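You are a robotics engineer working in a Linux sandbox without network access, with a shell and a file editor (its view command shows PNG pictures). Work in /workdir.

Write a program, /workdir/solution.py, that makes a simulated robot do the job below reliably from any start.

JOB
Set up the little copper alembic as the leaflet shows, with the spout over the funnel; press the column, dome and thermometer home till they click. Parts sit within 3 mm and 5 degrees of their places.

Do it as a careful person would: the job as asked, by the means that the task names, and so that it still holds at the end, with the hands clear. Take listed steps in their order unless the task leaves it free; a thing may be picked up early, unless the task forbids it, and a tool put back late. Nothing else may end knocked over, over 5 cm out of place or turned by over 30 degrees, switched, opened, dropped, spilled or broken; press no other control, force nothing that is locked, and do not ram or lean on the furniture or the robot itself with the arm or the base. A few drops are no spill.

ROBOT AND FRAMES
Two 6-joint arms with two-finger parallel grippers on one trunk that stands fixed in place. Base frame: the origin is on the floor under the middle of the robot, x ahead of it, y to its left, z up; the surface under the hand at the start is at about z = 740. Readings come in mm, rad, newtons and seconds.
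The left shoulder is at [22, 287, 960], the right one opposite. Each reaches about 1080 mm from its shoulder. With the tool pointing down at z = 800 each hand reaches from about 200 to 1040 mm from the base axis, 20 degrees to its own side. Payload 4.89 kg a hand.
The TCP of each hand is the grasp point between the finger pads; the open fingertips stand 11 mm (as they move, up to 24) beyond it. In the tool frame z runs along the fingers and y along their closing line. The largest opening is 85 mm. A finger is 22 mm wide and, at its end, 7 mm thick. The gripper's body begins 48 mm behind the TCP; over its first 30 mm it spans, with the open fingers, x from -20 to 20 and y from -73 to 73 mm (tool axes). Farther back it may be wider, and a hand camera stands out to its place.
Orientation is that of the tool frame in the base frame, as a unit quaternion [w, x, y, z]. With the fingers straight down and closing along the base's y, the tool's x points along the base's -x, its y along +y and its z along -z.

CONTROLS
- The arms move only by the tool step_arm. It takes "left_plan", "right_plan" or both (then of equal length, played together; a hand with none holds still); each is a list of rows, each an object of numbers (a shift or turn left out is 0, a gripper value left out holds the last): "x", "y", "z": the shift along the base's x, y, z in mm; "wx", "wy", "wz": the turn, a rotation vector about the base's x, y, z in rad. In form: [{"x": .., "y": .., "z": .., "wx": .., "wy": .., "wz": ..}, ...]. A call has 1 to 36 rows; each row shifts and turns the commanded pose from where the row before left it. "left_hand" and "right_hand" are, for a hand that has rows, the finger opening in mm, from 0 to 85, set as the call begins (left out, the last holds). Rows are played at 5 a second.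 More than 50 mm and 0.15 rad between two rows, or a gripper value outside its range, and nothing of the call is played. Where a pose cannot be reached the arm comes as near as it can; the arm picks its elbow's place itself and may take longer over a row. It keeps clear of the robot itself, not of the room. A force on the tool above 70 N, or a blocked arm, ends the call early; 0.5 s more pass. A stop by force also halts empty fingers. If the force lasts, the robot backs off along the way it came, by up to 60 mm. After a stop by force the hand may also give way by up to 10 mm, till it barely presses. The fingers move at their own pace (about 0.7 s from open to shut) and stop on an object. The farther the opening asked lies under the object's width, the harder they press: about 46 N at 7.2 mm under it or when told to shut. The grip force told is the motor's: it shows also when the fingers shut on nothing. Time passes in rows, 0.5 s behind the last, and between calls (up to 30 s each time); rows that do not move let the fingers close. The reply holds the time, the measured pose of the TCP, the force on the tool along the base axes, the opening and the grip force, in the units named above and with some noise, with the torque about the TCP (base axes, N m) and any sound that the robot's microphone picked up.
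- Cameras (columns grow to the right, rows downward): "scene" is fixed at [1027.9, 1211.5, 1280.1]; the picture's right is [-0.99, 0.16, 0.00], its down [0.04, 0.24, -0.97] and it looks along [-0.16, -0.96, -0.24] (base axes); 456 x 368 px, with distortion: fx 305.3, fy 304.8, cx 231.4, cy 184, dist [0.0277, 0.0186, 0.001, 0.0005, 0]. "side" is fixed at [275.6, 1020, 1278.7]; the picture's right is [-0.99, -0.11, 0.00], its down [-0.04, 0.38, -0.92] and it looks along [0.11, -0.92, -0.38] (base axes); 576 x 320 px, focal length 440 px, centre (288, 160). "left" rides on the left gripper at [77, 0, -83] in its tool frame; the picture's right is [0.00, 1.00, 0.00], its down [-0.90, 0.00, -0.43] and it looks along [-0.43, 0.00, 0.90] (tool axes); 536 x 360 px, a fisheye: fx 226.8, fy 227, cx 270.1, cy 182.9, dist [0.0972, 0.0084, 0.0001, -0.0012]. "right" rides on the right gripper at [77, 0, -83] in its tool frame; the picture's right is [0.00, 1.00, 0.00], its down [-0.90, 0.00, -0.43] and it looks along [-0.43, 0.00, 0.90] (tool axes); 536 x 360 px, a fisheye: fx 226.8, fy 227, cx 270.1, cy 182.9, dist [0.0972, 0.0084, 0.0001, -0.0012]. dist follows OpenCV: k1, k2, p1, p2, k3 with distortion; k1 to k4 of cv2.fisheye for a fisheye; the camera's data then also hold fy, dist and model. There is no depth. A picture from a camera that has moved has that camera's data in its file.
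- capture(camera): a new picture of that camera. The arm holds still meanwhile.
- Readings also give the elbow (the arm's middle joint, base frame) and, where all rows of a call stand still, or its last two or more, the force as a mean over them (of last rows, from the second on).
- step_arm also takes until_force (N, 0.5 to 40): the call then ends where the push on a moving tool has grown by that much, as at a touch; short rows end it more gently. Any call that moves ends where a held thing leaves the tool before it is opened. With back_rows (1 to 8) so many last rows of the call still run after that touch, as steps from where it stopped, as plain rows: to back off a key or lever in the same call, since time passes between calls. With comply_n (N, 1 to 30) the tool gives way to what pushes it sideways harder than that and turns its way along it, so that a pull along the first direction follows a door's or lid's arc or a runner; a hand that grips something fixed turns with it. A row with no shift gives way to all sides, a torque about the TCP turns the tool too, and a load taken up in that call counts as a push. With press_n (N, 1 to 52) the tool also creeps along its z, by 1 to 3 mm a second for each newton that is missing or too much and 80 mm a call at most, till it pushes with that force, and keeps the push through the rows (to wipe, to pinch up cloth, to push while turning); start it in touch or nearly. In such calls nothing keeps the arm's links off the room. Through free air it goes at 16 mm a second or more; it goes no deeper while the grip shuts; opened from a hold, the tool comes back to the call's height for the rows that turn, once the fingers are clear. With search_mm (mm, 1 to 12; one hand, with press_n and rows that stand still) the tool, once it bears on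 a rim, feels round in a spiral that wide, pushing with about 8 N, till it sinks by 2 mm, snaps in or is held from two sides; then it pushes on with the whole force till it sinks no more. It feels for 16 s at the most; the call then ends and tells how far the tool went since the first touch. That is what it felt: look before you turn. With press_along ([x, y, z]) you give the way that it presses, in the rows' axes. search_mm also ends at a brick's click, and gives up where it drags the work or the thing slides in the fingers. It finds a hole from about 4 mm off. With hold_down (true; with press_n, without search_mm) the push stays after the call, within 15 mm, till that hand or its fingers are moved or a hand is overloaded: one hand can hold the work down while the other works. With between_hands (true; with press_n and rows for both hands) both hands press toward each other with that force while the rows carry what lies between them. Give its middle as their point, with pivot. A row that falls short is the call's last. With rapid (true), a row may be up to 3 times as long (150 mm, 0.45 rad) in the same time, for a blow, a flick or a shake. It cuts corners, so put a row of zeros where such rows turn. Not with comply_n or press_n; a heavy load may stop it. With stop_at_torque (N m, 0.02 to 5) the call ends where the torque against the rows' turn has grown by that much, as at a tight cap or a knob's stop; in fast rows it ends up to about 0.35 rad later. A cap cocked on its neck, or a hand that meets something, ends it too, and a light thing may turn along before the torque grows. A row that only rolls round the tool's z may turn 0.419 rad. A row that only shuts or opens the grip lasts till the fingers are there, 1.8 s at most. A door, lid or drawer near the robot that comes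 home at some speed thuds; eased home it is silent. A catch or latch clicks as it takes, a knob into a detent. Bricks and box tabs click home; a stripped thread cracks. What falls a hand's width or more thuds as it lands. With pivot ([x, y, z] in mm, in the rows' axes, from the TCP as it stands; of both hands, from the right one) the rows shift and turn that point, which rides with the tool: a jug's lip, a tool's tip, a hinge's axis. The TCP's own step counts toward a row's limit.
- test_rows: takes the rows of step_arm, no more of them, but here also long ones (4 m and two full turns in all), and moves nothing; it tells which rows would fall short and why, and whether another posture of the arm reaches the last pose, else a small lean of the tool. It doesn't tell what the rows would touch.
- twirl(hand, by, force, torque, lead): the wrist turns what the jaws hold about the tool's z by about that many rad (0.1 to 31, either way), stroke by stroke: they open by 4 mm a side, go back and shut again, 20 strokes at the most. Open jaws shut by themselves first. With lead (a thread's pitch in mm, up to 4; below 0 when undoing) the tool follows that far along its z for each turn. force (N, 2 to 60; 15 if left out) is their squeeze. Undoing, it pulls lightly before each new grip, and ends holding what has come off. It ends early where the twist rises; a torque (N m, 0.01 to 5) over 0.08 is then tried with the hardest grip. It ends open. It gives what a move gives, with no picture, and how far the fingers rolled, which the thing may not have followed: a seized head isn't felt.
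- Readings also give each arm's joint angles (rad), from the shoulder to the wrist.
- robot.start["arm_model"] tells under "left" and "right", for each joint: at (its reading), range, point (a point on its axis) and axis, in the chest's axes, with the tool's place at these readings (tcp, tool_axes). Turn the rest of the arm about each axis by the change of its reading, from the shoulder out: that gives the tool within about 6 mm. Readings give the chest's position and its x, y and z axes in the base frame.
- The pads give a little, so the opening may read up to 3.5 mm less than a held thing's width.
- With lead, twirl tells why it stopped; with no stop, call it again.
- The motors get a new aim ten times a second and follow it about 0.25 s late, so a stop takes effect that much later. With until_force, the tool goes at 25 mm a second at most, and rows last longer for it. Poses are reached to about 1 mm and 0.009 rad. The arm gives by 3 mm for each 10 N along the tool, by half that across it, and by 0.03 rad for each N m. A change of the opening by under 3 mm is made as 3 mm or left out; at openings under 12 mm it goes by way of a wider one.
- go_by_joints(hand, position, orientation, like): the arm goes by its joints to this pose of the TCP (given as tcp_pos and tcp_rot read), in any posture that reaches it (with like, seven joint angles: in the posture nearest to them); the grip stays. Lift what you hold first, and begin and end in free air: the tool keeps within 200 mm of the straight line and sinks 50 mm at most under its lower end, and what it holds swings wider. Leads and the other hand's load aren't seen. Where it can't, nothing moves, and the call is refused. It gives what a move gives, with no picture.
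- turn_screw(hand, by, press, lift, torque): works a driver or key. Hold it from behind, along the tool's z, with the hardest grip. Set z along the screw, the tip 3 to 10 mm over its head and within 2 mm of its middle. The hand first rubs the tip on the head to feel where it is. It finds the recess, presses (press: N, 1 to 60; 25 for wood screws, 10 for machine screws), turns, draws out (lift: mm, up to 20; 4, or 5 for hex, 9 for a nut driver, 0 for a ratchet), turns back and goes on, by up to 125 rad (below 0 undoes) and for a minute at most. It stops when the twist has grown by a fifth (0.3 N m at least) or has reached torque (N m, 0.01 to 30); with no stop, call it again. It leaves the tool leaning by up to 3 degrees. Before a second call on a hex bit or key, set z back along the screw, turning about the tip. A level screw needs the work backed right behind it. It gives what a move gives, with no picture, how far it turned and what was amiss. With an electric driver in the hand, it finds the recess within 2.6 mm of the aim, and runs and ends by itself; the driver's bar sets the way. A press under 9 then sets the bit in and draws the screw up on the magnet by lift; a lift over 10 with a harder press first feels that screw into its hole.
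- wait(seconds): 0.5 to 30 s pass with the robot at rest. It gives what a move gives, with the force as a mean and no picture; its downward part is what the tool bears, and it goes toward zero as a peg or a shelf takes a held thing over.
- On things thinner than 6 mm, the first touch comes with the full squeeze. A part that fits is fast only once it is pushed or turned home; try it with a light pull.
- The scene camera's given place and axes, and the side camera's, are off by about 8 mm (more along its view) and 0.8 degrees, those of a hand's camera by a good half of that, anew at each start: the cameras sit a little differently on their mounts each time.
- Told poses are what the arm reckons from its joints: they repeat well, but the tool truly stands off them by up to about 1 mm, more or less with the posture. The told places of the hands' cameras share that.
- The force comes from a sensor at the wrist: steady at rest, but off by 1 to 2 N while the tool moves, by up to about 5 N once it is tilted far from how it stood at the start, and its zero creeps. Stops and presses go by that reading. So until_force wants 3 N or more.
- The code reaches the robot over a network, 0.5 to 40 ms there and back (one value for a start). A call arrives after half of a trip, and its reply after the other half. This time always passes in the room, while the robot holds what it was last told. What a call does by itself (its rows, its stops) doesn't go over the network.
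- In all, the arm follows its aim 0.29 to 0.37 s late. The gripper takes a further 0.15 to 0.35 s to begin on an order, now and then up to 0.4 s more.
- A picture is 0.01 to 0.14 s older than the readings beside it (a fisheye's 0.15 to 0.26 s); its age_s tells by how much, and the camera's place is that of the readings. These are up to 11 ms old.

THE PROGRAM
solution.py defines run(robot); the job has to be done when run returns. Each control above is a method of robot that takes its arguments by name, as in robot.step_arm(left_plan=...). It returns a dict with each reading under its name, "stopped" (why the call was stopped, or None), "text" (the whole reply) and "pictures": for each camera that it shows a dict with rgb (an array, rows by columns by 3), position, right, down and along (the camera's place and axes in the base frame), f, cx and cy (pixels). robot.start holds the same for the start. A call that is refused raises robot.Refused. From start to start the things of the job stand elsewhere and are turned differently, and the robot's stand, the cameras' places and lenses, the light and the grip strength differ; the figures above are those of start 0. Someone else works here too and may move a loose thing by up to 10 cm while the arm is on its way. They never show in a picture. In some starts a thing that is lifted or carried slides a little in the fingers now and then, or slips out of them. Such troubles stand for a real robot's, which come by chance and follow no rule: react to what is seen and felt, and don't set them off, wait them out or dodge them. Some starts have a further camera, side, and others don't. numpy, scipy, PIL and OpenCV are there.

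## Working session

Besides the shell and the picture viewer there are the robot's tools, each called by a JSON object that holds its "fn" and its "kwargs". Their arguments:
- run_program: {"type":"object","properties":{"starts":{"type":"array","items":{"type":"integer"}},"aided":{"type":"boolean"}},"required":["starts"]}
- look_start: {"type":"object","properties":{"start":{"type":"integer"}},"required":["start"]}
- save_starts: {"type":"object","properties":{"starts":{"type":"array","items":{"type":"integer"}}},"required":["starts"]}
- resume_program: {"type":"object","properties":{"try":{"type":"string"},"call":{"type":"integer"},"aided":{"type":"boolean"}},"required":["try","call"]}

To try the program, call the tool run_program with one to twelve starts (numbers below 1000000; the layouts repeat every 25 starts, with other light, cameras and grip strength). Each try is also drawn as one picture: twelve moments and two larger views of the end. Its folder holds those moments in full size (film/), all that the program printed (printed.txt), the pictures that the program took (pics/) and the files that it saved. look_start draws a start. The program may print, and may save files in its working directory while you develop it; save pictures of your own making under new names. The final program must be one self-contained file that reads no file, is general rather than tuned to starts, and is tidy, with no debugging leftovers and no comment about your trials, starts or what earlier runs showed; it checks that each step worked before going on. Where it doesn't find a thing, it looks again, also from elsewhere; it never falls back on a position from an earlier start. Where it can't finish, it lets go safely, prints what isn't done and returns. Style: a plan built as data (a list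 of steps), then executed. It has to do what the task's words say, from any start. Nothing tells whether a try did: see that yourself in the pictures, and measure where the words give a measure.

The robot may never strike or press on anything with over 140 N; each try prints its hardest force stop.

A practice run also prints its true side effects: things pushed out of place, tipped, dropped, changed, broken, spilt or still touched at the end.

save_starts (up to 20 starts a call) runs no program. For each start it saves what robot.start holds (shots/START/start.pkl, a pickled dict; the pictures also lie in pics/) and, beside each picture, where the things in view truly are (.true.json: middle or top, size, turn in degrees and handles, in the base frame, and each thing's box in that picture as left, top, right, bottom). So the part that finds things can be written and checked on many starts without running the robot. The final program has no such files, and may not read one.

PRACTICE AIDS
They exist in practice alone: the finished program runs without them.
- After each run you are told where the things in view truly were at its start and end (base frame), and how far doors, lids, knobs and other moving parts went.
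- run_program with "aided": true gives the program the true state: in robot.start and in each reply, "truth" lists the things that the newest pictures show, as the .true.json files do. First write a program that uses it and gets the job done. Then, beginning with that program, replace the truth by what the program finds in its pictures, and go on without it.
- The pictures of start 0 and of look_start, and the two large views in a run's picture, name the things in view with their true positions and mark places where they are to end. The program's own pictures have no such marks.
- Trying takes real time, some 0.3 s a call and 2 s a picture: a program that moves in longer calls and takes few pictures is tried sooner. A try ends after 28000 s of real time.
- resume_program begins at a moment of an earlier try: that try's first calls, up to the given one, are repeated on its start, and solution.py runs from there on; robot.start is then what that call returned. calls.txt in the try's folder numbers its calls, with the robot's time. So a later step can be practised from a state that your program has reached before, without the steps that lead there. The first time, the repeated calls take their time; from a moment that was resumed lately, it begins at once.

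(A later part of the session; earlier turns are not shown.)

```bash
cd /workdir; ls; wc -l src/*; cat build.sh; ls runs | tail -30; free -g; nproc
```

```text
build.sh
dev.py
e1.py
e2.py
e3.py
e4.py
e5.py
e6.py
e7.py
e8.py
hooks.py
mishaps.py
pics
runs
shots
solution.py
src
start0
tmp
tools.py
xk.py
xlib.py
   76 src/a_geom.py
  126 src/b_solid.py
  223 src/c_kit.py
  135 src/d_arm.py
  207 src/e_view.py
  252 src/f_find.py
  162 src/g_hand.py
  247 src/h_table.py
  315 src/i_job.py
 1743 total
#!/bin/sh
# build.sh [extra files]: the program, with development files behind it
cd /workdir; cat src/*.py "$@" > solution.py
013_start111
013_start113
013_start114
014_start126
014_start127
014_start130
014_start131
014_start136
014_start137
015_start128
015_start129
015_start132
015_start133
015_start134
015_start135
015_start138
015_start139
016_start201
016_start204
016_start212
017_start235
017_start240
017_start243
017_start246
018_start256
018_start266
018_start267
018_start269
018_start270
018_start272
               total        used        free      shared  buff/cache   available
Mem:               3           0           2           0           1           3
Swap:              0           0           0
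2
```

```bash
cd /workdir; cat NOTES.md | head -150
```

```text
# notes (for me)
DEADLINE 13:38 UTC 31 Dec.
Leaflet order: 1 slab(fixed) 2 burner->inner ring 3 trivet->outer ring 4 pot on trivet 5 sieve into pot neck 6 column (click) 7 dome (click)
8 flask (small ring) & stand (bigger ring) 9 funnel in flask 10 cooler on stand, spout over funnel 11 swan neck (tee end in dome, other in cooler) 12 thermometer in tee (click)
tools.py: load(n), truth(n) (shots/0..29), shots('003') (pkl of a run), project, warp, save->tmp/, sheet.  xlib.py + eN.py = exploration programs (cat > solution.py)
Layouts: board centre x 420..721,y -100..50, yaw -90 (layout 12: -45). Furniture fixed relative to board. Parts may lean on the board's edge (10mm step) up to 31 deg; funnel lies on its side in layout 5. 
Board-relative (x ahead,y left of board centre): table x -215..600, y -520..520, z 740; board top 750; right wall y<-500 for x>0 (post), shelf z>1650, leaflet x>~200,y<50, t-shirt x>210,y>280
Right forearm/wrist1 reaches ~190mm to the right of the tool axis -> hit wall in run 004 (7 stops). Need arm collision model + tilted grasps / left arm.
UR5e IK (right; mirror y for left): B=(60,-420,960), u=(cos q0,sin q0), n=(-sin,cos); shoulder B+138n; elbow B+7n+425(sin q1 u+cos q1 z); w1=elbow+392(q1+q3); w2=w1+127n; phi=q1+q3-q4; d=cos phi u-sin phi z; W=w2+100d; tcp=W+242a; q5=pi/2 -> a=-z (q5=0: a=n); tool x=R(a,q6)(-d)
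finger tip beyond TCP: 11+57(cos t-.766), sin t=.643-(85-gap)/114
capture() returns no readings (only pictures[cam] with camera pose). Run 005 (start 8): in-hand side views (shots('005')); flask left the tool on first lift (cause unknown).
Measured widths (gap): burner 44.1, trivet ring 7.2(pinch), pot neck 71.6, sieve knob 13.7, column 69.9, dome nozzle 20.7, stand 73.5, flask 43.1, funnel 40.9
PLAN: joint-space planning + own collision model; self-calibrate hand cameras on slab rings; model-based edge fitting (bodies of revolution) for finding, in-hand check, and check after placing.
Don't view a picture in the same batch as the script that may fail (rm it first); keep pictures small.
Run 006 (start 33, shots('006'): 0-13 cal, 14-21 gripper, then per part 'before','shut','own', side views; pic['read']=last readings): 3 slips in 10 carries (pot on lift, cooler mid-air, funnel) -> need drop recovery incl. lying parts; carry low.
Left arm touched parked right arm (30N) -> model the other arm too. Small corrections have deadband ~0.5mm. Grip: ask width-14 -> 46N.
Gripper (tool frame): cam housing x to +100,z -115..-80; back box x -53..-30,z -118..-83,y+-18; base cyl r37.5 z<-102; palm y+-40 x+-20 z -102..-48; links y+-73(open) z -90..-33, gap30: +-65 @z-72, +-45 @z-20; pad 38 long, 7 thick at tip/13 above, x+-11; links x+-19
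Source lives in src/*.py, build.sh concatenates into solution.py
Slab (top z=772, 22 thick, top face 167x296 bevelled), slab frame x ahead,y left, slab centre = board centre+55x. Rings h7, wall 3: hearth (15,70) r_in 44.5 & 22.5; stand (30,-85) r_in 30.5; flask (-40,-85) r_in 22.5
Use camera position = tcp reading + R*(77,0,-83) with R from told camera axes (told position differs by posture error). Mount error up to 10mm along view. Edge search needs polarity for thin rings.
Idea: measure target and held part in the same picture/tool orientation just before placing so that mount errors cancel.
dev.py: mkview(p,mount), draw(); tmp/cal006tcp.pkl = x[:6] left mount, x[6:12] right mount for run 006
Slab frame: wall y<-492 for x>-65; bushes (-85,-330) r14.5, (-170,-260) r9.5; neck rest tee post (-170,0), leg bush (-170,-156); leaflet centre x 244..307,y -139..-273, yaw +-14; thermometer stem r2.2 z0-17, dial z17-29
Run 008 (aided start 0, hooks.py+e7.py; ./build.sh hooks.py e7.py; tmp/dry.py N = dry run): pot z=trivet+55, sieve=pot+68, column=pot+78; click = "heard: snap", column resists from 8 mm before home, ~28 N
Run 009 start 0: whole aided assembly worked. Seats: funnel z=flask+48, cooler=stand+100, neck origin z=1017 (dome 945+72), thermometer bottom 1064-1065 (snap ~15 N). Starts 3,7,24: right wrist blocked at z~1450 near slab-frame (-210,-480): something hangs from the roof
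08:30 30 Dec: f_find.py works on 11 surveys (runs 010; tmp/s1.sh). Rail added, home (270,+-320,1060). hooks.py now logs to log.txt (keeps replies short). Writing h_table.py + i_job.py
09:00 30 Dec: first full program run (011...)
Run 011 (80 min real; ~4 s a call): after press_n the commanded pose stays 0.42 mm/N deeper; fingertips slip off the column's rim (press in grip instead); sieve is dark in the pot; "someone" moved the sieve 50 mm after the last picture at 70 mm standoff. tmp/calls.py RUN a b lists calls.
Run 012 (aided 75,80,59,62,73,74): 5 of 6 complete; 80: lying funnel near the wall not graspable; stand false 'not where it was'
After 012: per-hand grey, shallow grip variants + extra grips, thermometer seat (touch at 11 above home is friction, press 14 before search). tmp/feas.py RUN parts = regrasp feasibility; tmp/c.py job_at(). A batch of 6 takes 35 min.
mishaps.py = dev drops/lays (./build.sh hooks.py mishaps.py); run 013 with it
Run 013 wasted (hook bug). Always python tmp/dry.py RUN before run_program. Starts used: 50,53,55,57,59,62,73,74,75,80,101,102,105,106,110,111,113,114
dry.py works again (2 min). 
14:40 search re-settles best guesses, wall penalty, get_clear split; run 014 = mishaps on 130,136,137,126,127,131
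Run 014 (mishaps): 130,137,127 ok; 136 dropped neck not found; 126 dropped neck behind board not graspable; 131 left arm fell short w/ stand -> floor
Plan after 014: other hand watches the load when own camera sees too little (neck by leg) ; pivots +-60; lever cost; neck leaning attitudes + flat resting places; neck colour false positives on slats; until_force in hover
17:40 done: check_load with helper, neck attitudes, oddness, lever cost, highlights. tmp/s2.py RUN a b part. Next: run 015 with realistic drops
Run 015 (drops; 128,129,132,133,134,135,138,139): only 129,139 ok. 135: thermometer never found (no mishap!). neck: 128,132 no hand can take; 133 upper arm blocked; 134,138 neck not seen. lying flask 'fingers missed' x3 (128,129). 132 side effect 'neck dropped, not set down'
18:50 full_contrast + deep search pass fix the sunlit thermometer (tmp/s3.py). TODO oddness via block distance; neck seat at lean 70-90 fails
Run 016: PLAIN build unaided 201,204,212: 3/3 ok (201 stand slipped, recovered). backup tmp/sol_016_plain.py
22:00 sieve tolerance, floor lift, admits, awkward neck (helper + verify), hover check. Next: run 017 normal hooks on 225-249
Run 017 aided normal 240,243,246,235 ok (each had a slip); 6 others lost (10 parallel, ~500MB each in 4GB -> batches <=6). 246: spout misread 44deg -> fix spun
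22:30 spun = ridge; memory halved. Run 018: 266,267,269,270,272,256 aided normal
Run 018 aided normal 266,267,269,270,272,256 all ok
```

```bash
cd /workdir; ./build.sh hooks.py && timeout 500 python tmp/dry.py 012_start75 2>&1 | tail -15
```

```text
[449 886s cpu61] !! The alembic is set up.
[449 886s cpu61] end
```

```bash
cd /workdir; cat src/a_geom.py src/b_solid.py src/c_kit.py
```

```text
"""Sets up the little copper alembic. Lengths are in mm, forces in N, poses are 4 x 4 matrices."""
import itertools
import re
from dataclasses import dataclass, replace
from functools import cache, cached_property, partial

import cv2
import numpy as np
from numpy.lib.stride_tricks import sliding_window_view
from scipy.sparse.csgraph import shortest_path
from scipy.spatial import cKDTree
from scipy.spatial.transform import Rotation

# ---------------------------------------------------------------- poses

EX, EY, UP = np.eye(3)


def dot(a, b):
    return np.sum(a * b, axis=-1)


def norm(v):
    return np.linalg.norm(v, axis=-1)


def unit(v):
    return v / (norm(v)[..., None] + 1e-12)


def angle(a, b):
    return np.degrees(np.arccos(np.clip(dot(unit(a), unit(b)), -1, 1)))


def pose(position=(0, 0, 0), rotation=np.eye(3)):
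    T = np.eye(4)
    T[:3, :3], T[:3, 3] = rotation, position
    return T


def turn(axis, degrees):
    return pose(rotation=Rotation.from_rotvec(np.radians(degrees) * axis).as_matrix())


def swing(a, b):
    """The shortest turn that takes direction a to direction b."""
    axis = np.cross(a, b)
    return turn(unit(axis if norm(axis) > 1e-9 else np.cross(a, [.6, .8, .1])), angle(a, b))


def inv(T):
    return pose(-T[:3, :3].T @ T[:3, 3], T[:3, :3].T)


def apply(T, points):
    """Points moved by a pose, or by each of a stack of poses."""
    moved = np.asarray(points, float) @ np.swapaxes(T[..., :3, :3], -1, -2)
    return moved + (T[:3, 3] if T.ndim == 2 else T[:, None, :3, 3])


def raised(T, height):
    return pose(height * UP) @ T


def backed(T, distance):
    return T @ pose(-distance * UP)


def nudged(T, step):
    """T shifted by step[:3] and turned about its origin by the rotation vector step[3:]."""
    return pose(T[:3, 3] + step[:3], Rotation.from_rotvec(step[3:]).as_matrix() @ T[:3, :3])


def difference(T, origin):
    """The step by which origin has to be nudged to become T."""
    return np.r_[T[:3, 3] - origin[:3, 3], Rotation.from_matrix(T[:3, :3] @ origin[:3, :3].T).as_rotvec()]

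# ---------------------------------------------------------------- shapes


class Lathe:
    """A surface of revolution about z. The (radius, height) profile has the material on its left."""

    def __init__(self, profile, frame=np.eye(4), rims=True):
        self.profile, self.frame, self.back, self.rims = np.array(profile, float), frame, inv(frame), rims
        self.start, self.run = self.profile[:-1], np.diff(self.profile, axis=0)
        self.length = norm(self.run)
        self.normal = np.c_[self.run[:, 1], -self.run[:, 0]] / self.length[:, None]
        self.creased = dot(self.normal[1:], self.normal[:-1]) < 0.6

    def outline(self, eye, spacing):
        """Points, tangents and weights of the silhouettes and creases for an eye; hidden ones included."""
        eye = apply(self.back, eye)
        far, bearing = np.hypot(*eye[:2]) + 1e-9, np.arctan2(eye[1], eye[0])
        lean = dot(self.normal, [0, eye[2]] - self.start)
        slope = self.normal[:, 0] * far
        flank = np.flatnonzero(np.abs(lean) < np.abs(slope))
        which, share = spread(np.maximum(np.round(self.length[flank] / spacing), 1).astype(int))
        face = np.tile(flank[which], 2)
        theta = np.repeat([1, -1], len(which)) * np.arccos(-lean[face] / slope[face])
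        rz = self.start[face] + np.tile(share, 2)[:, None] * self.run[face]
        along = np.c_[self.run[face] / self.length[face, None], np.zeros(len(face))]
        weight = np.minimum(self.length[face] / spacing, 1)
        if self.rims:
            face, share = spread(np.ceil(2 * np.pi * self.profile[1:-1, 0] / spacing).astype(int))
            around = 2 * np.pi * share
            front = [slope[f] * np.cos(around) + lean[f] > 0 for f in (face, face + 1)]
            border = front[0] != front[1]
            keep = border | (front[0] & self.creased[face])
            theta, rz = np.r_[theta, around[keep]], np.r_[rz, self.profile[face[keep] + 1]]
            along = np.r_[along, np.tile([0, 0, 1.], (keep.sum(), 1))]
            weight = np.r_[weight, np.where(border[keep], 1, 0.35)]
        c, s = np.cos(theta + bearing), np.sin(theta + bearing)
        tangent = np.c_[along[:, 0] * c - along[:, 2] * s, along[:, 0] * s + along[:, 2] * c, along[:, 1]]
        return apply(self.frame, np.c_[rz[:, 0] * c, rz[:, 0] * s, rz[:, 1]]), tangent @ self.frame[:3, :3].T, weight

    def hides(self, points, eye):
        p = apply(self.back, points)
        v = unit(apply(self.back, eye) - p)
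        dr, dz = self.run[:, 0], np.where(self.run[:, 1] == 0, 1e-3, self.run[:, 1])
        g, h = self.start[:, 0] * dz + dr * (p[:, 2:] - self.start[:, 1]), dr * v[:, 2:]
        a = dz ** 2 * (1 - v[:, 2:] ** 2) - h ** 2 + 1e-15
        b = dz ** 2 * np.sum(p[:, :2] * v[:, :2], axis=1, keepdims=True) - g * h
        c = dz ** 2 * np.sum(p[:, :2] ** 2, axis=1, keepdims=True) - g ** 2
        square = b * b - a * c
        root, hit = np.sqrt(np.maximum(square, 0)), False
        for t in ((root - b) / a, (-root - b) / a):
            share = (p[:, 2:] + t * v[:, 2:] - self.start[:, 1]) / dz
            hit = hit | ((square > 0) & (t > 0.8) & (share >= 0) & (share <= 1))
        return hit.any(axis=1)

    def skin(self, spacing):
        """Points spread over the surface."""
        face, share = spread(np.ceil(self.length / spacing).astype(int))
        rz = np.r_[self.start[face] + share[:, None] * self.run[face], self.profile]
        ring, share = spread(np.maximum(np.ceil(2 * np.pi * rz[:, 0] / spacing), 1).astype(int))
        around = 2 * np.pi * share
        return apply(self.frame, np.c_[rz[ring, 0] * np.cos(around), rz[ring, 0] * np.sin(around), rz[ring, 1]])


class Block:
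    """A box between two corners; its outline is that of its top."""

    def __init__(self, low, high, frame=np.eye(4)):
        self.low, self.high = np.minimum(low, high).astype(float), np.maximum(low, high).astype(float)
        self.frame, self.back = frame, inv(frame)

    def at(self, T):
        return Block(self.low, self.high, T @ self.frame)

    def grown(self, margin):
        return Block(self.low - margin, self.high + margin, self.frame)

    def outline(self, eye, spacing):
        (x0, y0, _), (x1, y1, z) = self.low, self.high
        corners = np.array([[x0, y0, z], [x1, y0, z], [x1, y1, z], [x0, y1, z], [x0, y0, z]])
        run = np.diff(corners, axis=0)
        side, share = spread(np.ceil(norm(run) / spacing).astype(int))
        points = corners[side] + share[:, None] * run[side]
        return apply(self.frame, points), unit(run[side]) @ self.frame[:3, :3].T, np.ones(len(side))

    def hides(self, points, eye):
        p = apply(self.back, points)
        v = apply(self.back, eye) - p + 1e-9
        t0, t1 = (self.low - p) / v, (self.high - p) / v
        return np.maximum(np.minimum(t0, t1).max(axis=1), 0.005) < np.minimum(np.maximum(t0, t1).min(axis=1), 1)

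    def skin(self, spacing):
        """Points spread through the box."""
        axes = [np.linspace(a, b, int((b - a) / spacing) + 2) for a, b in zip(self.low, self.high)]
        return apply(self.frame, grid(*axes))

    def distance(self, points):
        d = np.abs(apply(self.back, points) - (self.low + self.high) / 2) - (self.high - self.low) / 2
        return norm(np.maximum(d, 0)) + np.minimum(d.max(axis=-1), 0)


def grid(*axes):
    return np.stack(np.meshgrid(*axes, indexing="ij"), axis=-1).reshape(-1, len(axes)).astype(float)


def spread(counts):
    """For items cut into so many pieces each: every piece's item, and its middle as a share of that item."""
    item = np.repeat(np.arange(len(counts)), counts)
    return item, (np.arange(len(item)) - (np.cumsum(counts) - counts)[item] + 0.5) / counts[item]


def tube(radius, *path):
    path = np.array(path, float)
    return [Lathe([(radius, 0), (radius, norm(b - a))], pose(a) @ swing(UP, b - a), rims=False)
            for a, b in zip(path, path[1:])]


def hidden(points, eye, things):
    """Which points the things, each (shapes, pose), hide from the eye."""
    result = np.zeros(len(points), bool)
    for shapes, T in things:
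        back = inv(T)
        local, local_eye = apply(back, points), apply(back, eye)
        for shape in shapes:
            result |= shape.hides(local, local_eye)
    return result


# ---------------------------------------------------------------- the kit and the plan

DOWN = pose(rotation=np.diag([-1., 1, -1]))
SLANTS = range(-165, 181, 15)


def fingertip(gap):
    """How far the fingertips stand beyond the TCP at an opening."""
    return 11 + 57 * (np.sqrt(1 - (0.643 - (85 - gap) / 114) ** 2) - 0.766)


@dataclass(eq=False)
class Grip:
    """A round stretch of a part, so wide, that the fingertips pass by `reach` when they hold it at `point`. Slanted
    fingers pass its axis by `bite` at the most. A curved stretch swings into line with the pads, and rolls out of a
    shallow hold."""
    point: tuple
    width: float
    reach: float
    frame: object = None
    dislike: float = 0
    bite: float = 99
    curved: bool = False

    @property
    def opening(self):
        return min(self.width + 24, 85)

    def grasp(self, slant):
        sin, cos = np.sin(np.radians(slant)), np.cos(np.radians(slant))
        aside = max(self.reach * abs(sin) + 11 * abs(cos) - self.bite, 0) * np.sign(round(sin, 3))
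        return pose(self.point + aside * EX) @ turn(EY, slant) @ backed(DOWN, fingertip(self.width) - self.reach)

    @cached_property
    def grasps(self):
        """Tool poses in the part's frame, by slant and by bearing."""
        frame = np.eye(4) if self.frame is None else self.frame
        return np.array([[frame @ turn(UP, bearing) @ self.grasp(slant) for bearing in range(0, 360, 15)]
                         for slant in SLANTS])


@dataclass(eq=False)
class Part:
    """A loose part. A keyed one is not the same all round, though its first `body` shapes may be."""
    name: str
    colour: str
    shapes: list
    grips: list
    keyed: bool = False
    body: int = None
    stands: bool = True

    @property
    def round(self):
        return not self.keyed or self.body is not None

    def __post_init__(self):
        self.grips = self.grips + [replace(grip, reach=grip.reach / 3, bite=4.5, dislike=grip.dislike + 12)
                                   for grip in self.grips if not grip.curved]

    @cached_property
    def skin(self):
        return np.concatenate([shape.skin(4) for shape in self.shapes])

    @cached_property
    def hull(self):
        return np.concatenate([shape.skin(10) for shape in self.shapes])

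    @cached_property
    def core(self):
        return np.concatenate([shape.skin(6) for shape in self.shapes[:self.body]])

    @cached_property
    def middle(self):
        return (self.core.min(axis=0) + self.core.max(axis=0)) / 2

    @cached_property
    def centroid(self):
        return self.skin.mean(axis=0)

    @cached_property
    def radius(self):
        return norm(self.core - self.middle).max()

    @cached_property
    def height(self):
        return np.ptp(self.skin[:, 2])

    @cache
    def admits(self, grip):
        """For each grasp of a grip, whether the pads shut on it without first meeting a thicker stretch."""
        tip, half = fingertip(grip.width), grip.width / 2
        pad, tools = Block((-11, half + 2.5, tip - 38), (11, half + 9, tip)), grip.grasps.reshape(-1, 4, 4)
        points = (self.skin - tools[:, None, :3, 3]) @ tools[:, :3, :3]
        points[..., 1] = abs(points[..., 1])
        return grip.curved | (pad.distance(points).min(axis=1) > 0)

    def on_floor(self, attitude):
        """The pose with that attitude over the point of the floor under the part's middle."""
        T = attitude @ pose(-self.middle)
        return raised(T, -apply(T, self.core)[:, 2].min())

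    def resting_tilt(self, tilt, roll=np.eye(4)):
        """The tilt about y that the part, rolled so, falls to when it is let go of at a tilt."""
        def centroid_height(degrees):
            return apply(self.on_floor(turn(EY, degrees) @ roll), self.centroid)[2]

        while (lower := min((tilt, tilt - 3, tilt + 3), key=centroid_height)) != tilt:
            tilt = lower
        return tilt


BURNER = Part("burner", "brass", [
    Lathe([(0, 0), (22, 0), (22, 20.5), (18.8, 26), (4, 28.6), (4, 35.5), (2.4, 35.5), (2.4, 42), (0, 42)])],
    [Grip((0, 0, 16), 44, 5)])
TRIVET = Part("trivet", "iron", [
    Lathe([(42, 52), (45.9, 52), (45.9, 62), (40.2, 62), (40.2, 52), (42, 52)]),
    Lathe([(42, 0), (43.9, 0), (43.9, 12), (40, 12), (40, 0), (42, 0)])],
    [Grip((0, 43, 57), 7, 10, curved=True), Grip((0, 42, 6), 5, 7, dislike=20, curved=True)])
POT = Part("pot", "copper", [
    Lathe([(0, 0), (36.5, 0), (36.5, 7), (47.4, 7), (52.5, 15.6), (54.7, 23), (55.8, 33.4), (53.4, 47.3), (48.7, 56.2),
           (43.8, 62.9), (35.8, 68.9), (35.8, 90), (33.2, 90), (33.2, 68), (26.8, 68), (26.8, 66), (45, 56), (53, 32),
           (35, 9), (0, 9)])],
    [Grip((0, 0, 80), 72, 8)])
SIEVE = Part("sieve", "white", [
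    Lathe([(0, 0), (30.4, 0), (30.4, 2.7), (2.5, 2.7), (2.5, 23.5), (6.9, 23.5), (6.9, 35.2), (2, 38), (0, 38)])],
    [Grip((0, 0, 30), 13.5, 8), Grip((0, 0, 1.5), 61, 8, dislike=20)])
COLUMN = Part("column", "copper", [
    Lathe([(29, 0), (30, 0), (30, 12), (37, 12), (37, 15), (35, 15), (35, 52), (32.5, 52), (32.5, 15), (28.2, 15),
           (28.2, 0), (29, 0)])],
    [Grip((0, 0, 33), 70, 14)])
DOME = Part("dome", "copper", [
    Lathe([(0, 40), (28, 20), (28, 0), (29.8, 0), (29.8, 12), (35.8, 12), (41.8, 19), (44.6, 29.7), (43.9, 36),
           (39.6, 46), (23.4, 60), (10.4, 66.1), (10.4, 87), (8.5, 87), (8.5, 60), (0, 60)])],
    [Grip((0, 0, 78), 20.5, 8)])
FLASK = Part("flask", "blue", [
    Lathe([(0, 0), (21.8, 0), (21.8, 35.4), (10.3, 49.8), (10.3, 62), (7.5, 62), (7.5, 50), (0, 50)])],
    [Grip((0, 0, 27), 43.5, 10), Grip((0, 0, 61), 20.6, 7, dislike=14)])
STAND = Part("stand", "iron", [
    Lathe([(0, 0), (29.6, 0), (29.6, 8.7), (7.7, 8.7), (7.7, 96.2), (36.8, 96.2), (36.8, 106), (35, 106), (35, 101),
           (0, 101)])],
    [Grip((0, 0, 101), 74, 12), Grip((0, 0, 55), 15.4, 9, dislike=10)])
FUNNEL = Part("funnel", "steel", [
    Lathe([(0, 0), (4, 0), (6.3, 3), (6.3, 13.5), (9.7, 13.5), (20.3, 26.5), (20.3, 36), (18, 36), (18, 27), (6.5, 14),
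           (5.4, 14), (5.4, 14.3), (0, 14.3)])],
    [Grip((0, 0, 31), 41, 7), Grip((0, 0, 2), 12.6, 10, dislike=20)], stands=False)
COOLER = Part("cooler", "copper", [
    Lathe([(0, 0), (31.5, 0), (32.7, 3.4), (32.7, 70), (30.2, 70), (30.2, 4), (0, 4)]),
    Lathe([(0, 64), (10.5, 64), (10.5, 85), (8.6, 85), (8.6, 66), (0, 66)]),
    *tube(3, (33, 0, 22), (67, 0, 18), (70, 0, 15), (70, 0, 4))],
    [Grip((0, 0, 58), 66, 12), Grip((0, 0, 40), 66, 12, dislike=10)], keyed=True, body=2)
NECK = Part("swan neck", "copper", [
    Lathe([(0, 0), (5.2, 0), (5.2, 14), (8.5, 14), (8.5, 22), (6, 22), (6, 48), (7, 48), (7, 62), (3, 62), (3, 50),
           (0, 50)]),
    Lathe([(0, 0), (5.2, 0), (5.2, 14), (8.5, 14), (8.5, 22), (6, 22)], pose((155.7, 0, -72))),
    *tube(6, (6, 0, 35.3), (32, 0, 42.4), (56, 0, 46), (128, 0, 25.4), (143, 0, 18.7), (153, 0, 4.3), (155.7, 0, -5),
          (155.7, 0, -50))],
    [Grip((0, 0, 0), 11.6, 10, pose((50, 0, 45)) @ turn(EY, 90), curved=True),
     Grip((0, 0, 0), 11.6, 10, pose((92, 0, 35.7)) @ turn(EY, 106), dislike=8),
     Grip((0, 0, 0), 11.8, 10, pose((155.7, 0, -24)), dislike=20),
     Grip((0, 0, 12), 17, 10, dislike=30)], keyed=True, stands=False)
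THERMOMETER = Part("thermometer", "white", [
    Lathe([(0, 0), (1.1, 0), (2.2, 2.7), (2.2, 18), (16, 18), (16, 29), (0, 29)])],
    [Grip((0, 0, 23), 32, 6), Grip((0, 0, 6), 4.6, 7, dislike=20)], stands=False)
PLAINEST_FIRST = [POT, DOME, COLUMN, COOLER, TRIVET, STAND, FLASK, BURNER, NECK, SIEVE, FUNNEL, THERMOMETER]


@dataclass(eq=False)
class Step:
    """Seat a part at a place and heading in the slab's frame. It goes `depth` into a ring of the slab or into the
    part that it is `on`, where it has some play, and then is in the way of the parts that it stands `over`. If it
    sits farther aside than the tolerance, it is seated anew."""
    part: Part
    place: tuple
    depth: float
    on: Part = None
    over: Part = None
    play: float = 0
    tolerance: float = 2.3
    heading: float = 0
    click: bool = False
    flat_top: bool = False

    def pose(self, slab):
        return slab @ pose(self.place) @ turn(UP, self.heading)


PLAN = [
    Step(BURNER, (15, 70, 0), 7),
    Step(TRIVET, (15, 70, 0), 7, over=BURNER),
    Step(POT, (15, 70, 55), 7, on=TRIVET, play=2),
    Step(SIEVE, (15, 70, 123), 22, on=POT, play=1, tolerance=1.5),
    Step(COLUMN, (15, 70, 133), 12, on=POT, over=SIEVE, play=0.5, click=True),
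    Step(DOME, (15, 70, 173), 12, on=COLUMN, play=0.5, click=True),
    Step(FLASK, (-40, -85, 0), 7),
    Step(STAND, (30, -85, 0), 7),
    Step(FUNNEL, (-40, -85, 48), 14, on=FLASK, play=0.3),
    Step(COOLER, (30, -85, 100), 6, on=STAND, over=FUNNEL, play=1, heading=180),
    Step(NECK, (15, 70, 245), 15, on=DOME, over=COOLER, play=1.5, heading=-84.5),
    Step(THERMOMETER, (15, 70, 292), 15, on=NECK, click=True, flat_top=True),
]
STEP_OF = {step.part: step for step in PLAN}

# The workplace, in the frame of the slab's top: x away from the robot, y to its left.
SLAB = Block((-85, -150, -22), (85, 150, 0))
BOARD = Block((-225, -400, -32), (115, 400, -22))
TABLE = Block((-270, -520, -200), (545, 520, -32))
SCREENS = [Block((-68, -700, -200), (700, -490, 1200)), Block((530, -700, -200), (700, 560, 1200)),
           Block((-100, -700, 850), (700, 560, 1200))]
TOWEL_RAIL = [Block((-495, -540, 678), (700, -516, 702)), Block((-495, -540, 678), (-460, -516, 1300)),
              Block((-150, -550, 410), (700, -500, 705))]
SHIRT = Block((160, 275, -32), (390, 500, 90))
RINGS = [(15, 70, 44.7), (15, 70, 22.7), (30, -85, 30.7), (-40, -85, 22.7)]
FITTINGS = [Lathe([(r + 3, -1), (r + 3, 7), (r, 7), (r, -1)], pose((x, y, 0))) for x, y, r in RINGS] + [
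    Lathe([(r, -22), (r, top), (r - 6, top), (r - 6, -22)], pose((x, y, 0)))
    for x, y, r, top in [(-85, -330, 14.5, -6), (-170, -260, 9.5, -4), (-170, 0, 11.5, 68), (-170, -156, 11.5, -6)]]
FITTINGS_SKIN = np.concatenate([shape.skin(4) for shape in FITTINGS])
NECK_REST = pose((-170, 0, 54)) @ turn(UP, -90)
LEAFLET = Block((-153, -210, -60), (153, 210, 0), pose((-19, 0, 132)) @ turn(EY, -60))
ROBOT_BODY = [Block((-400, -620, 0), (175, 620, 800)), Block((-400, -80, 0), (20, 80, 2000)),
              Block((-150, -120, 1400), (50, 120, 1600))]
```

```bash
cd /workdir; cat src/d_arm.py src/e_view.py
```

```text
# ---------------------------------------------------------------- the arms and their room

SHOULDER = np.array([60, -420, 960.])
JOINT_LOW, JOINT_HIGH = np.array([-2.0, -1.6, 0.35, -1.1, 0.4, -3.0]), np.array([2.0, 1.9, 2.72, 4.7, 2.74, 3.0])
JOINT_WEIGHT = np.array([500, 500, 350, 250, 250, 70.])
TRAVEL_MARGIN, WORK_MARGIN, STANDOFF, HOVER = 10, 2, 70, 55


def gripper_balls(gap):
    """The gripper and its camera as balls (x, y, z, radius) in the tool frame; the first 20 are the pads."""
    tip, y = fingertip(gap), gap / 2
    pad = [(x, y + r, tip - z, r) for z, r, xs in [(3.5, 3.5, (-8, 0, 8)), (10, 4.5, (-7, 0, 7)), (19, 6.5, (-5, 5)),
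                                                   (30, 6.5, (-5, 5))] for x in xs]
    links = [(x, y + out, tip - z, r) for out, z, r in [(15, 42, 13), (22, 58, 15)] for x in (-6, 6)]
    links += [(0, 50, -55, 21), (0, 48, -75, 22), (0, 22, -70, 24)]
    body = [(0, 0, -68, 22), (0, 0, -105, 40), (0, 0, -140, 44), (-38, 0, -100, 25), (48, 0, -104, 24),
            (80, 0, -98, 32)]
    flip = [1, -1, 1, 1]
    return np.r_[pad, np.multiply(pad, flip), links, np.multiply(links, flip), body]


class Arm:
    """Kinematics of one arm; the left one is the mirror image of the right one."""

    def __init__(self, side):
        self.flip = np.array([1, -1 if side == "left" else 1, 1, 1.])
        self.home = self.solve(pose(np.array([270, -320, 1060]) * self.flip[:3]) @ DOWN)

    def solve(self, T):
        """Joint angles for tool poses; where those are out of reach, the elbow's angle is out of its range."""
        T = T * self.flip * self.flip[:, None]
        x, a = T[..., :3, 0], T[..., :3, 2]
        wrist = T[..., :3, 3] - 242 * a - SHOULDER
        far = norm(wrist[..., :2])
        pan = np.arctan2(wrist[..., 1], wrist[..., 0]) - np.arcsin(134 / np.maximum(far, 134))
        u = np.stack([np.cos(pan), np.sin(pan), 0 * pan], axis=-1)
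        pitch = np.arctan2(-dot(a, u), -a[..., 2])
        d = np.cos(pitch)[..., None] * u - np.sin(pitch)[..., None] * UP
        out, up = dot(wrist - 100 * d, u), (wrist - 100 * d)[..., 2]
        bend = np.arccos(np.clip((out ** 2 + up ** 2 - 425 ** 2 - 392 ** 2) / (2 * 425 * 392), -1, 1)) * (far > 134)
        lift = np.arctan2(out, up) - np.arctan2(392 * np.sin(bend), 425 + 392 * np.cos(bend))
        return np.stack([pan, lift, bend, lift + bend - pitch, np.radians(angle(a, np.cross(UP, u))),
                         np.arctan2(dot(np.cross(x, d), a), -dot(d, x))], axis=-1)

    def pose(self, q):
        """Tool poses, and the links as balls (centres, radii), for a stack of joint angles."""
        pan, lift, bend, wrist, yaw, roll = (q[:, k, None] for k in range(6))
        u = np.cos(pan) * EX + np.sin(pan) * EY
        n, pitch = np.cross(UP, u), lift + bend - wrist
        upper, fore = (np.sin(t) * u + np.cos(t) * UP for t in (lift, lift + bend))
        d = np.cos(pitch) * u - np.sin(pitch) * UP
        a = np.cos(yaw) * n - np.sin(yaw) * (np.cos(pitch) * UP + np.sin(pitch) * u)
        x = -d * np.cos(roll) + np.cross(d, a) * np.sin(roll)
        elbow = SHOULDER + 7 * n + 425 * upper
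        cuff = elbow + 392 * fore
        knuckle = cuff + 127 * n + 100 * d
        T = np.tile(np.eye(4), (len(q), 1, 1))
        T[:, :3] = np.stack([x, np.cross(a, x), a, knuckle + 242 * a], axis=-1)
        balls = [(SHOULDER + s * n, 72) for s in (0, 80, 150)] + [(SHOULDER - 100 * UP + 0 * n, 85)]
        balls += [(SHOULDER + 138 * n + s * upper, 62) for s in range(70, 400, 55)]
        balls += [(elbow + s * n, 63) for s in (0, 70, 140)] + [(elbow + s * fore, 50) for s in range(60, 380, 42)]
        balls += [(cuff + s * n, 50) for s in (-20, 20, 60, 100)]
        balls += [(knuckle - s * d, 50) for s in (110, 70, 35)] + [(knuckle + s * a, 50) for s in (-20, 20, 60)]
        centres, radii = zip(*balls)
        return T * self.flip * self.flip[:, None], np.stack(centres, axis=1) * self.flip[:3], np.array(radii)

    def cloud(self, q):
        """The whole arm in one posture, as points within 85 mm of which it lies."""
        T, links, _ = self.pose(q[None])
        return cKDTree(np.r_[links[0], apply(T[0], gripper_balls(85)[:, :3] * [1, 0.5, 1])]), 85


class Room:
    """What one arm has to keep clear of, with its fingers at an opening and perhaps a load (points, tool frame)."""

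    def __init__(self, arm, gap, blocks, clouds, load=None):
        self.arm, self.blocks, self.clouds = arm, blocks, clouds
        self.balls = gripper_balls(gap)
        if load is not None:
            self.balls = np.r_[self.balls, np.insert(load.reshape(-1, 3), 3, 6, axis=1)]

    def clearance(self, q, in_range=True):
        """The least distance to anything, up to 30, for each of a stack of joint angles; -99 out of range."""
        result = np.full(len(q), -99.)
        valid = ((q > JOINT_LOW) & (q < JOINT_HIGH)).all(axis=1) | (not in_range)
        if valid.any():
            T, links, radii = self.arm.pose(q[valid])
            tool = apply(T, self.balls[:, :3])
            own = norm(tool[:, 20:40, None] - links[:, None, :20]) - self.balls[20:40, 3, None] - radii[:20]
            centres, radii = np.concatenate([links[:, 4:], tool], axis=1), np.r_[radii[4:], self.balls[:, 3]]
            apart = np.min([block.distance(centres) for block in self.blocks], axis=0)
            for tree, thickness in self.clouds:
                distance, _ = tree.query(centres, distance_upper_bound=thickness + 90, eps=.05)
                apart = np.minimum(apart, distance - thickness)
            result[valid] = np.minimum(np.minimum((apart - radii).min(axis=1), own.min(axis=(1, 2)) - 15), 30)
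        return result

    def clearance_at(self, T):
        return self.clearance(self.arm.solve(T.reshape(-1, 4, 4)))

    def route(self, start, goal, margin, detour):
        """A short chain of postures from start to goal with free straight legs between them, or None."""
        ends = np.array([start, goal])
        first, last = self.arm.pose(ends)[0]
        between = self.arm.pose(np.linspace(start, goal, 5))[0]
        stops = [raised(T, h) for T in between for h in (30, 60, 100, 160, 240, 340)]
        stops += [raised(T, max(first[2, 3], last[2, 3]) - T[2, 3] + h) for T in (first, last) for h in (0, 30)]
        stops += [pose((-100, 0, h)) @ T for T in between for h in (40, 140)]
        stops += [nudged(first, share * difference(last, first)) for share in (0.25, 0.5, 0.75)]
        scatter = np.random.default_rng(detour).normal(size=(70, 6)) * detour / JOINT_WEIGHT
        nodes = np.r_[self.arm.solve(np.array(stops)), np.linspace(start, goal, 70) + scatter, [self.arm.home]]
        nodes = np.r_[ends, nodes[self.clearance(nodes) > margin]]
        length, slack = norm((nodes[:, None] - nodes) * JOINT_WEIGHT), self.clearance(nodes, False)
        cost, free = length + 30, set()
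        for _ in range(400):
            before = shortest_path(cost, indices=1, return_predecessors=True)[1]
            if before[0] < 0:
                break
            chain = [0]
            while chain[-1] != 1:
                chain.append(before[chain[-1]])
            for a, b in zip(chain, chain[1:]):
                if (a, b) not in free:
                    count = int(length[a, b] / 12) + 3
                    gain = np.linspace(0, 0.06 * length[a, b], count)
                    needed = np.minimum(np.minimum(slack[a] + gain, slack[b] + gain[::-1]), margin) - 1
                    if (self.clearance(np.linspace(nodes[a], nodes[b], count), False) < needed).any():
                        cost[a, b] = cost[b, a] = np.inf
                        break
                    free.add((a, b))
            else:
                return nodes[chain]
        return None


# ---------------------------------------------------------------- measuring in pictures


def camera_axes(picture):
    return Rotation.from_matrix(np.array([picture[k] for k in ("right", "down", "along")]).T).as_matrix()


def finger_blocks(gap):
    """What the gripper hides from its own camera."""
    tip, y = fingertip(gap), gap / 2
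    return [Block((-21, -75, -100), (21, 75, -46))] + [block for s in (1, -1) for block in (
        Block((-12.5, s * (y - 1), tip + 1.5), (12.5, s * (y + 14), tip - 40)),
        Block((-20, s * (y - 6), tip - 36), (20, s * (y + 38), -50)))]


class View:
    """One picture of a hand's fisheye camera. `telling` is low where it is overexposed or shows known things."""

    def __init__(self, picture, hand):
        self.hand, self.tool = hand, hand.tool
        self.rgb = np.asarray(picture["rgb"], np.float32)
        self.focal, self.centre = np.array([picture["f"], picture["fy"]]), np.array([picture["cx"], picture["cy"]])
        self.distortion = np.r_[picture["dist"][::-1], 1]
        axes = camera_axes(picture)
        self.told = pose(hand.tool[:3, 3] + axes @ hand.lever, axes)
        self.fingers = (finger_blocks(hand.gap), hand.tool)
        self.telling = np.where(cv2.erode(self.rgb.min(axis=2), np.ones((5, 5))) > 238, 0.5, 1).astype(np.float32)

    @property
    def pose(self):
        return self.told @ self.hand.mount

    @property
    def eye(self):
        return self.pose[:3, 3]

    def project(self, points):
        p = apply(inv(self.pose), points)
        r = np.hypot(p[..., 0], p[..., 1]) + 1e-9
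        theta = np.minimum(np.arctan2(r, p[..., 2]), 1.5)
        return self.centre + self.focal * p[..., :2] * (theta * np.polyval(self.distortion, theta ** 2) / r)[..., None]

    def inside(self, uv):
        height, width = self.rgb.shape[:2]
        return ((uv > 3) & (uv < [width - 4, height - 4])).all(axis=-1) & (norm(uv - self.centre) < 0.5 * width)

    def sees(self, points, others):
        seen = self.inside(self.project(points))
        seen[seen] = ~hidden(points[seen], self.eye, [self.fingers, *others])
        return seen

    def trace(self, shapes, T, others=(), pixels=3.5):
        """The visible outline of shapes at a pose: its points, their pixels, its normals in the picture, weights."""
        eye = apply(inv(T), self.eye)
        spacing = pixels * norm(eye) / self.focal[0]
        points, tangents, weight = (np.concatenate(a) for a in zip(*(s.outline(eye, spacing) for s in shapes)))
        points, tangents = apply(T, points), tangents @ T[:3, :3].T
        seen = self.sees(points, [(shapes, T), *others])
        points, uv = points[seen], self.project(points[seen])
        return points, uv, unit(self.project(points + 0.1 * tangents[seen]) - uv)[:, ::-1] * [1, -1], weight[seen]

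    def discount(self, shapes, T):
        """Notes that edges along the outline of a known thing tell nothing about other things."""
        for u, v in self.trace(shapes, T, pixels=2)[1].round().astype(int).tolist():
            cv2.circle(self.telling, (u, v), 1, 0.15, -1)

    def slope(self, points, uv, normal):
        """By how many pixels points move along the normals for each mm along x, y and z."""
        return dot(self.project(points + 0.1 * np.eye(3)[:, None]) - uv, normal).T / 0.1

    def edges(self, uv, normal, reach, warm=False):
        """How far along the normals edges lie, within about `reach` pixels, and how surely. With warm, only edges
        count whose inner side is the more yellow."""
        if not len(uv):
            return np.zeros(0), np.zeros(0)
        steps = np.arange(-np.ceil(3.3 * reach) - 2, np.ceil(3.3 * reach) + 2.1) * 0.75
        line, aside = uv[:, None] + steps[:, None] * normal[:, None], normal[:, None, ::-1] * [0.9, -0.9]
        colour = sum(sample(self.rgb, line + k * aside) for k in (-1, 0, 1)) / 3
        change = norm(colour[:, 2:] - colour[:, :-2])
        a, b, c = change[:, :-2], change[:, 1:-1], change[:, 2:]
        peak = (b > a) & (b >= c)
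        offset = steps[2:-2] + 0.375 * np.where(peak, (a - c) / (a - 2 * b + c - 1e-6), 0)
        contrast = b / full_contrast(colour[:, 2:-2])
        share = peak * contrast ** 2 / (contrast ** 2 + 0.15 ** 2) * np.exp(-0.5 * (offset / reach) ** 2)
        if warm:
            warmth = (colour[..., 0] - colour[..., 2]) / (colour[..., 0] + colour[..., 2] + 10)
            share = share * (warmth[:, :-4] - warmth[:, 4:] > 0.02)
        total = share.sum(axis=1)
        return (share * offset).sum(axis=1) / (total + 1e-6), total / (total + 0.2)


def full_contrast(colour):
    """The step in colour that counts as a contrast of 1; the camera flattens both shadows and highlights."""
    return np.interp(colour.mean(axis=-1), (0, 160, 205, 255), (40, 200, 200, 80)).astype(np.float32)


def sample(image, uv):
    return cv2.remap(image, uv.astype(np.float32), None, cv2.INTER_LINEAR, borderMode=cv2.BORDER_REPLICATE)


ROUGH, FINE = (4, 3, 2.4, 2, 1.4, 1.4, 1, 0.7), (2, 1.4, 1.4, 1, 1, 0.7, 0.7, 0.7)
COARSE = (4, 4, 3, 3, 2) + FINE


def fit(shapes, T, views, others=(), reaches=COARSE, stiffness=np.zeros((6, 6))):
    """The pose near T at which the outline of shapes lies on edges in all views; stiffness ties it to T."""
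    start = T
    for reach in reaches:
        normal_matrix = stiffness + np.diag([.03, .03, .03, 300, 300, 300])
        pull = stiffness @ difference(start, T)
        for view in views:
            points, uv, normal, weight = view.trace(shapes, T, others)
            offset, trust = view.edges(uv, normal, reach)
            slope = view.slope(points, uv, normal)
            rows = np.c_[slope, np.cross(points - T[:3, 3], slope)]
            weighted = rows.T * (weight * trust / (1 + (offset / reach) ** 2))
            normal_matrix, pull = normal_matrix + weighted @ rows, pull + weighted @ offset
        T = nudged(T, np.linalg.solve(normal_matrix, pull))
    return T


def support(shapes, T, views, others=()):
    """The share of the visible outline that lies on edges, and how many pixels of outline are visible."""
    found = total = 0
    for view in views:
        _, uv, normal, weight = view.trace(shapes, T, others)
        weight = weight * view.telling[tuple(uv.round().astype(int).T[::-1])]
        found, total = found + weight @ view.edges(uv, normal, 0.6)[1], total + weight.sum()
    return found / (total + 3), 3.5 * total


def slab_marks(view, slab):
    """The outline of the slab's top and of its rings, with normals that point away from stone and brass."""
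    around = np.radians(np.arange(0, 360, 7.5))
    radial = np.c_[np.cos(around), np.sin(around), 0 * around]
    corners = np.array([[[x, y, z] + (r + out) * radial for x, y, r in RINGS]
                        for out, z in [(0.2, 0), (0, 7.3), (2.1, 7.3), (2.9, 0)]]).reshape(4, -1, 3)
    rim, along, _ = Block(-np.array([84, 149, 1]), (84, 149, 0)).outline(None, 6)
    along = np.r_[np.tile(np.cross(UP, radial), (len(RINGS), 1)), along] @ slab[:3, :3].T
    corners, rim = apply(slab, corners), apply(slab, rim)
    base = np.r_[corners[0], rim]
    normal = unit(view.project(base + 0.1 * along) - view.project(base))[:, ::-1] * [1, -1]
    each = np.arange(corners.shape[1])
    across = dot(view.project(corners), normal[each])
    outward = np.sign(dot(view.project(1.01 * rim - 0.01 * slab[:3, 3]) - view.project(rim), normal[len(each):]))
    points = np.r_[corners[across.argmax(axis=0), each], corners[across.argmin(axis=0), each], rim]
    normal = np.r_[normal[each], -normal[each], normal[len(each):] * outward[:, None]]
    return points, normal, np.arange(len(points)) >= 2 * len(each)


def calibrate(slab, views, hands):
    """Finds where the slab lies and how the cameras sit on their mounts. Returns the slab's pose and the share of
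    its marks that are seen where they should be."""
    for reach in (9, 9, 7, 7, 5, 5, 4, 4, 3, 3, 2, 2, 2, 1.4, 1.4, 1, 1, 1, 0.7, 0.7, 0.7):
        stiffness = np.r_[[1e-3, 1e-3, 1e-3, 1], np.tile([.01, .01, .005, 3e3, 3e3, 3e3], len(hands))]
        normal_matrix = np.diag(stiffness)
        pull = -stiffness * np.r_[np.zeros(4), np.ravel([difference(hand.mount, np.eye(4)) for hand in hands])]
        trusts = []
        for view in views:
            points, normal, on_rim = slab_marks(view, slab)
            use = view.sees(points, []) & (on_rim | (reach < 4))
            points, normal, uv = points[use], normal[use], view.project(points[use])
            offset, trust = view.edges(uv, normal, reach, warm=True)
            slope = view.slope(points, uv, normal)
            rows = np.zeros((len(uv), len(pull)))
            rows[:, :4] = np.c_[slope, np.cross(points - slab[:3, 3], slope)[:, 2]]
            if view.hand in hands:
                k, axes = 4 + 6 * hands.index(view.hand), view.told[:3, :3]
                rows[:, k:k + 6] = -np.c_[slope @ axes, np.cross(points - view.eye, slope) @ axes]
            weighted = rows.T * (trust / (1 + (offset / reach) ** 2))
            normal_matrix, pull = normal_matrix + weighted @ rows, pull + weighted @ offset
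            trusts.append(trust)
        step = np.linalg.solve(normal_matrix, pull)
        slab = nudged(slab, np.r_[step[:3], 0, 0, step[3]])
        for hand, change in zip(hands, step[4:].reshape(-1, 6)):
            hand.mount = nudged(hand.mount, change)
    return slab, np.mean(np.concatenate(trusts + [[0]]))


def find_slab(views):
    """Lays the pictures flat and looks for the pale slab on the grey board on the wooden table."""
    cell, half = 8, 100
    grid = np.stack(np.meshgrid(*[cell * np.arange(-half, half + 1.)] * 2, [0.], indexing="ij"), axis=-1)[:, :, 0]
    centre = np.array([600, 0, 760])
    kinds, count = 0, 1e-3
    for view in views:
        seen = view.sees((grid + centre).reshape(-1, 3), []).reshape(grid.shape[:2])
        r, g, b = np.moveaxis(np.log(sample(cv2.blur(view.rgb, (3, 3)), view.project(grid + centre)) + 8), -1, 0)
        level = np.median(g[seen]) if seen.any() else 0
        board, wood = (r - b < 0.1) & (r - b > -0.5), r - b > 0.36
        kinds = kinds + np.dstack([board, wood, ~wood & (r - b > 0) & (g > level)]) * seen[..., None]
        count = count + seen[..., None]
    kinds = (kinds / count).astype(np.float32)
    window = grid[half - 70:half + 71, half - 70:half + 71]
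    padded, best = np.pad(kinds, ((70, 70), (70, 70), (0, 0))), (-np.inf, None)
    for heading in range(-80, 81, 2):
        local = apply(turn(UP, -heading), window)
        slab, board = SLAB.distance(local - 10 * UP) < 0, BOARD.distance(local - 27 * UP) < 0
        around = (BOARD.distance(local - 27 * UP) < 45) & ~board
        template = np.dstack([1. * board - 2. * slab - around, around - 1. * board, 3. * slab - 0.5 * board])
        score = cv2.matchTemplate(padded, template.astype(np.float32), cv2.TM_CCORR)
        if score.max() > best[0]:
            place = grid[np.unravel_index(score.argmax(), score.shape)] + centre + 12 * UP
            best = score.max(), pose(place) @ turn(UP, heading)
    return best[1]
```

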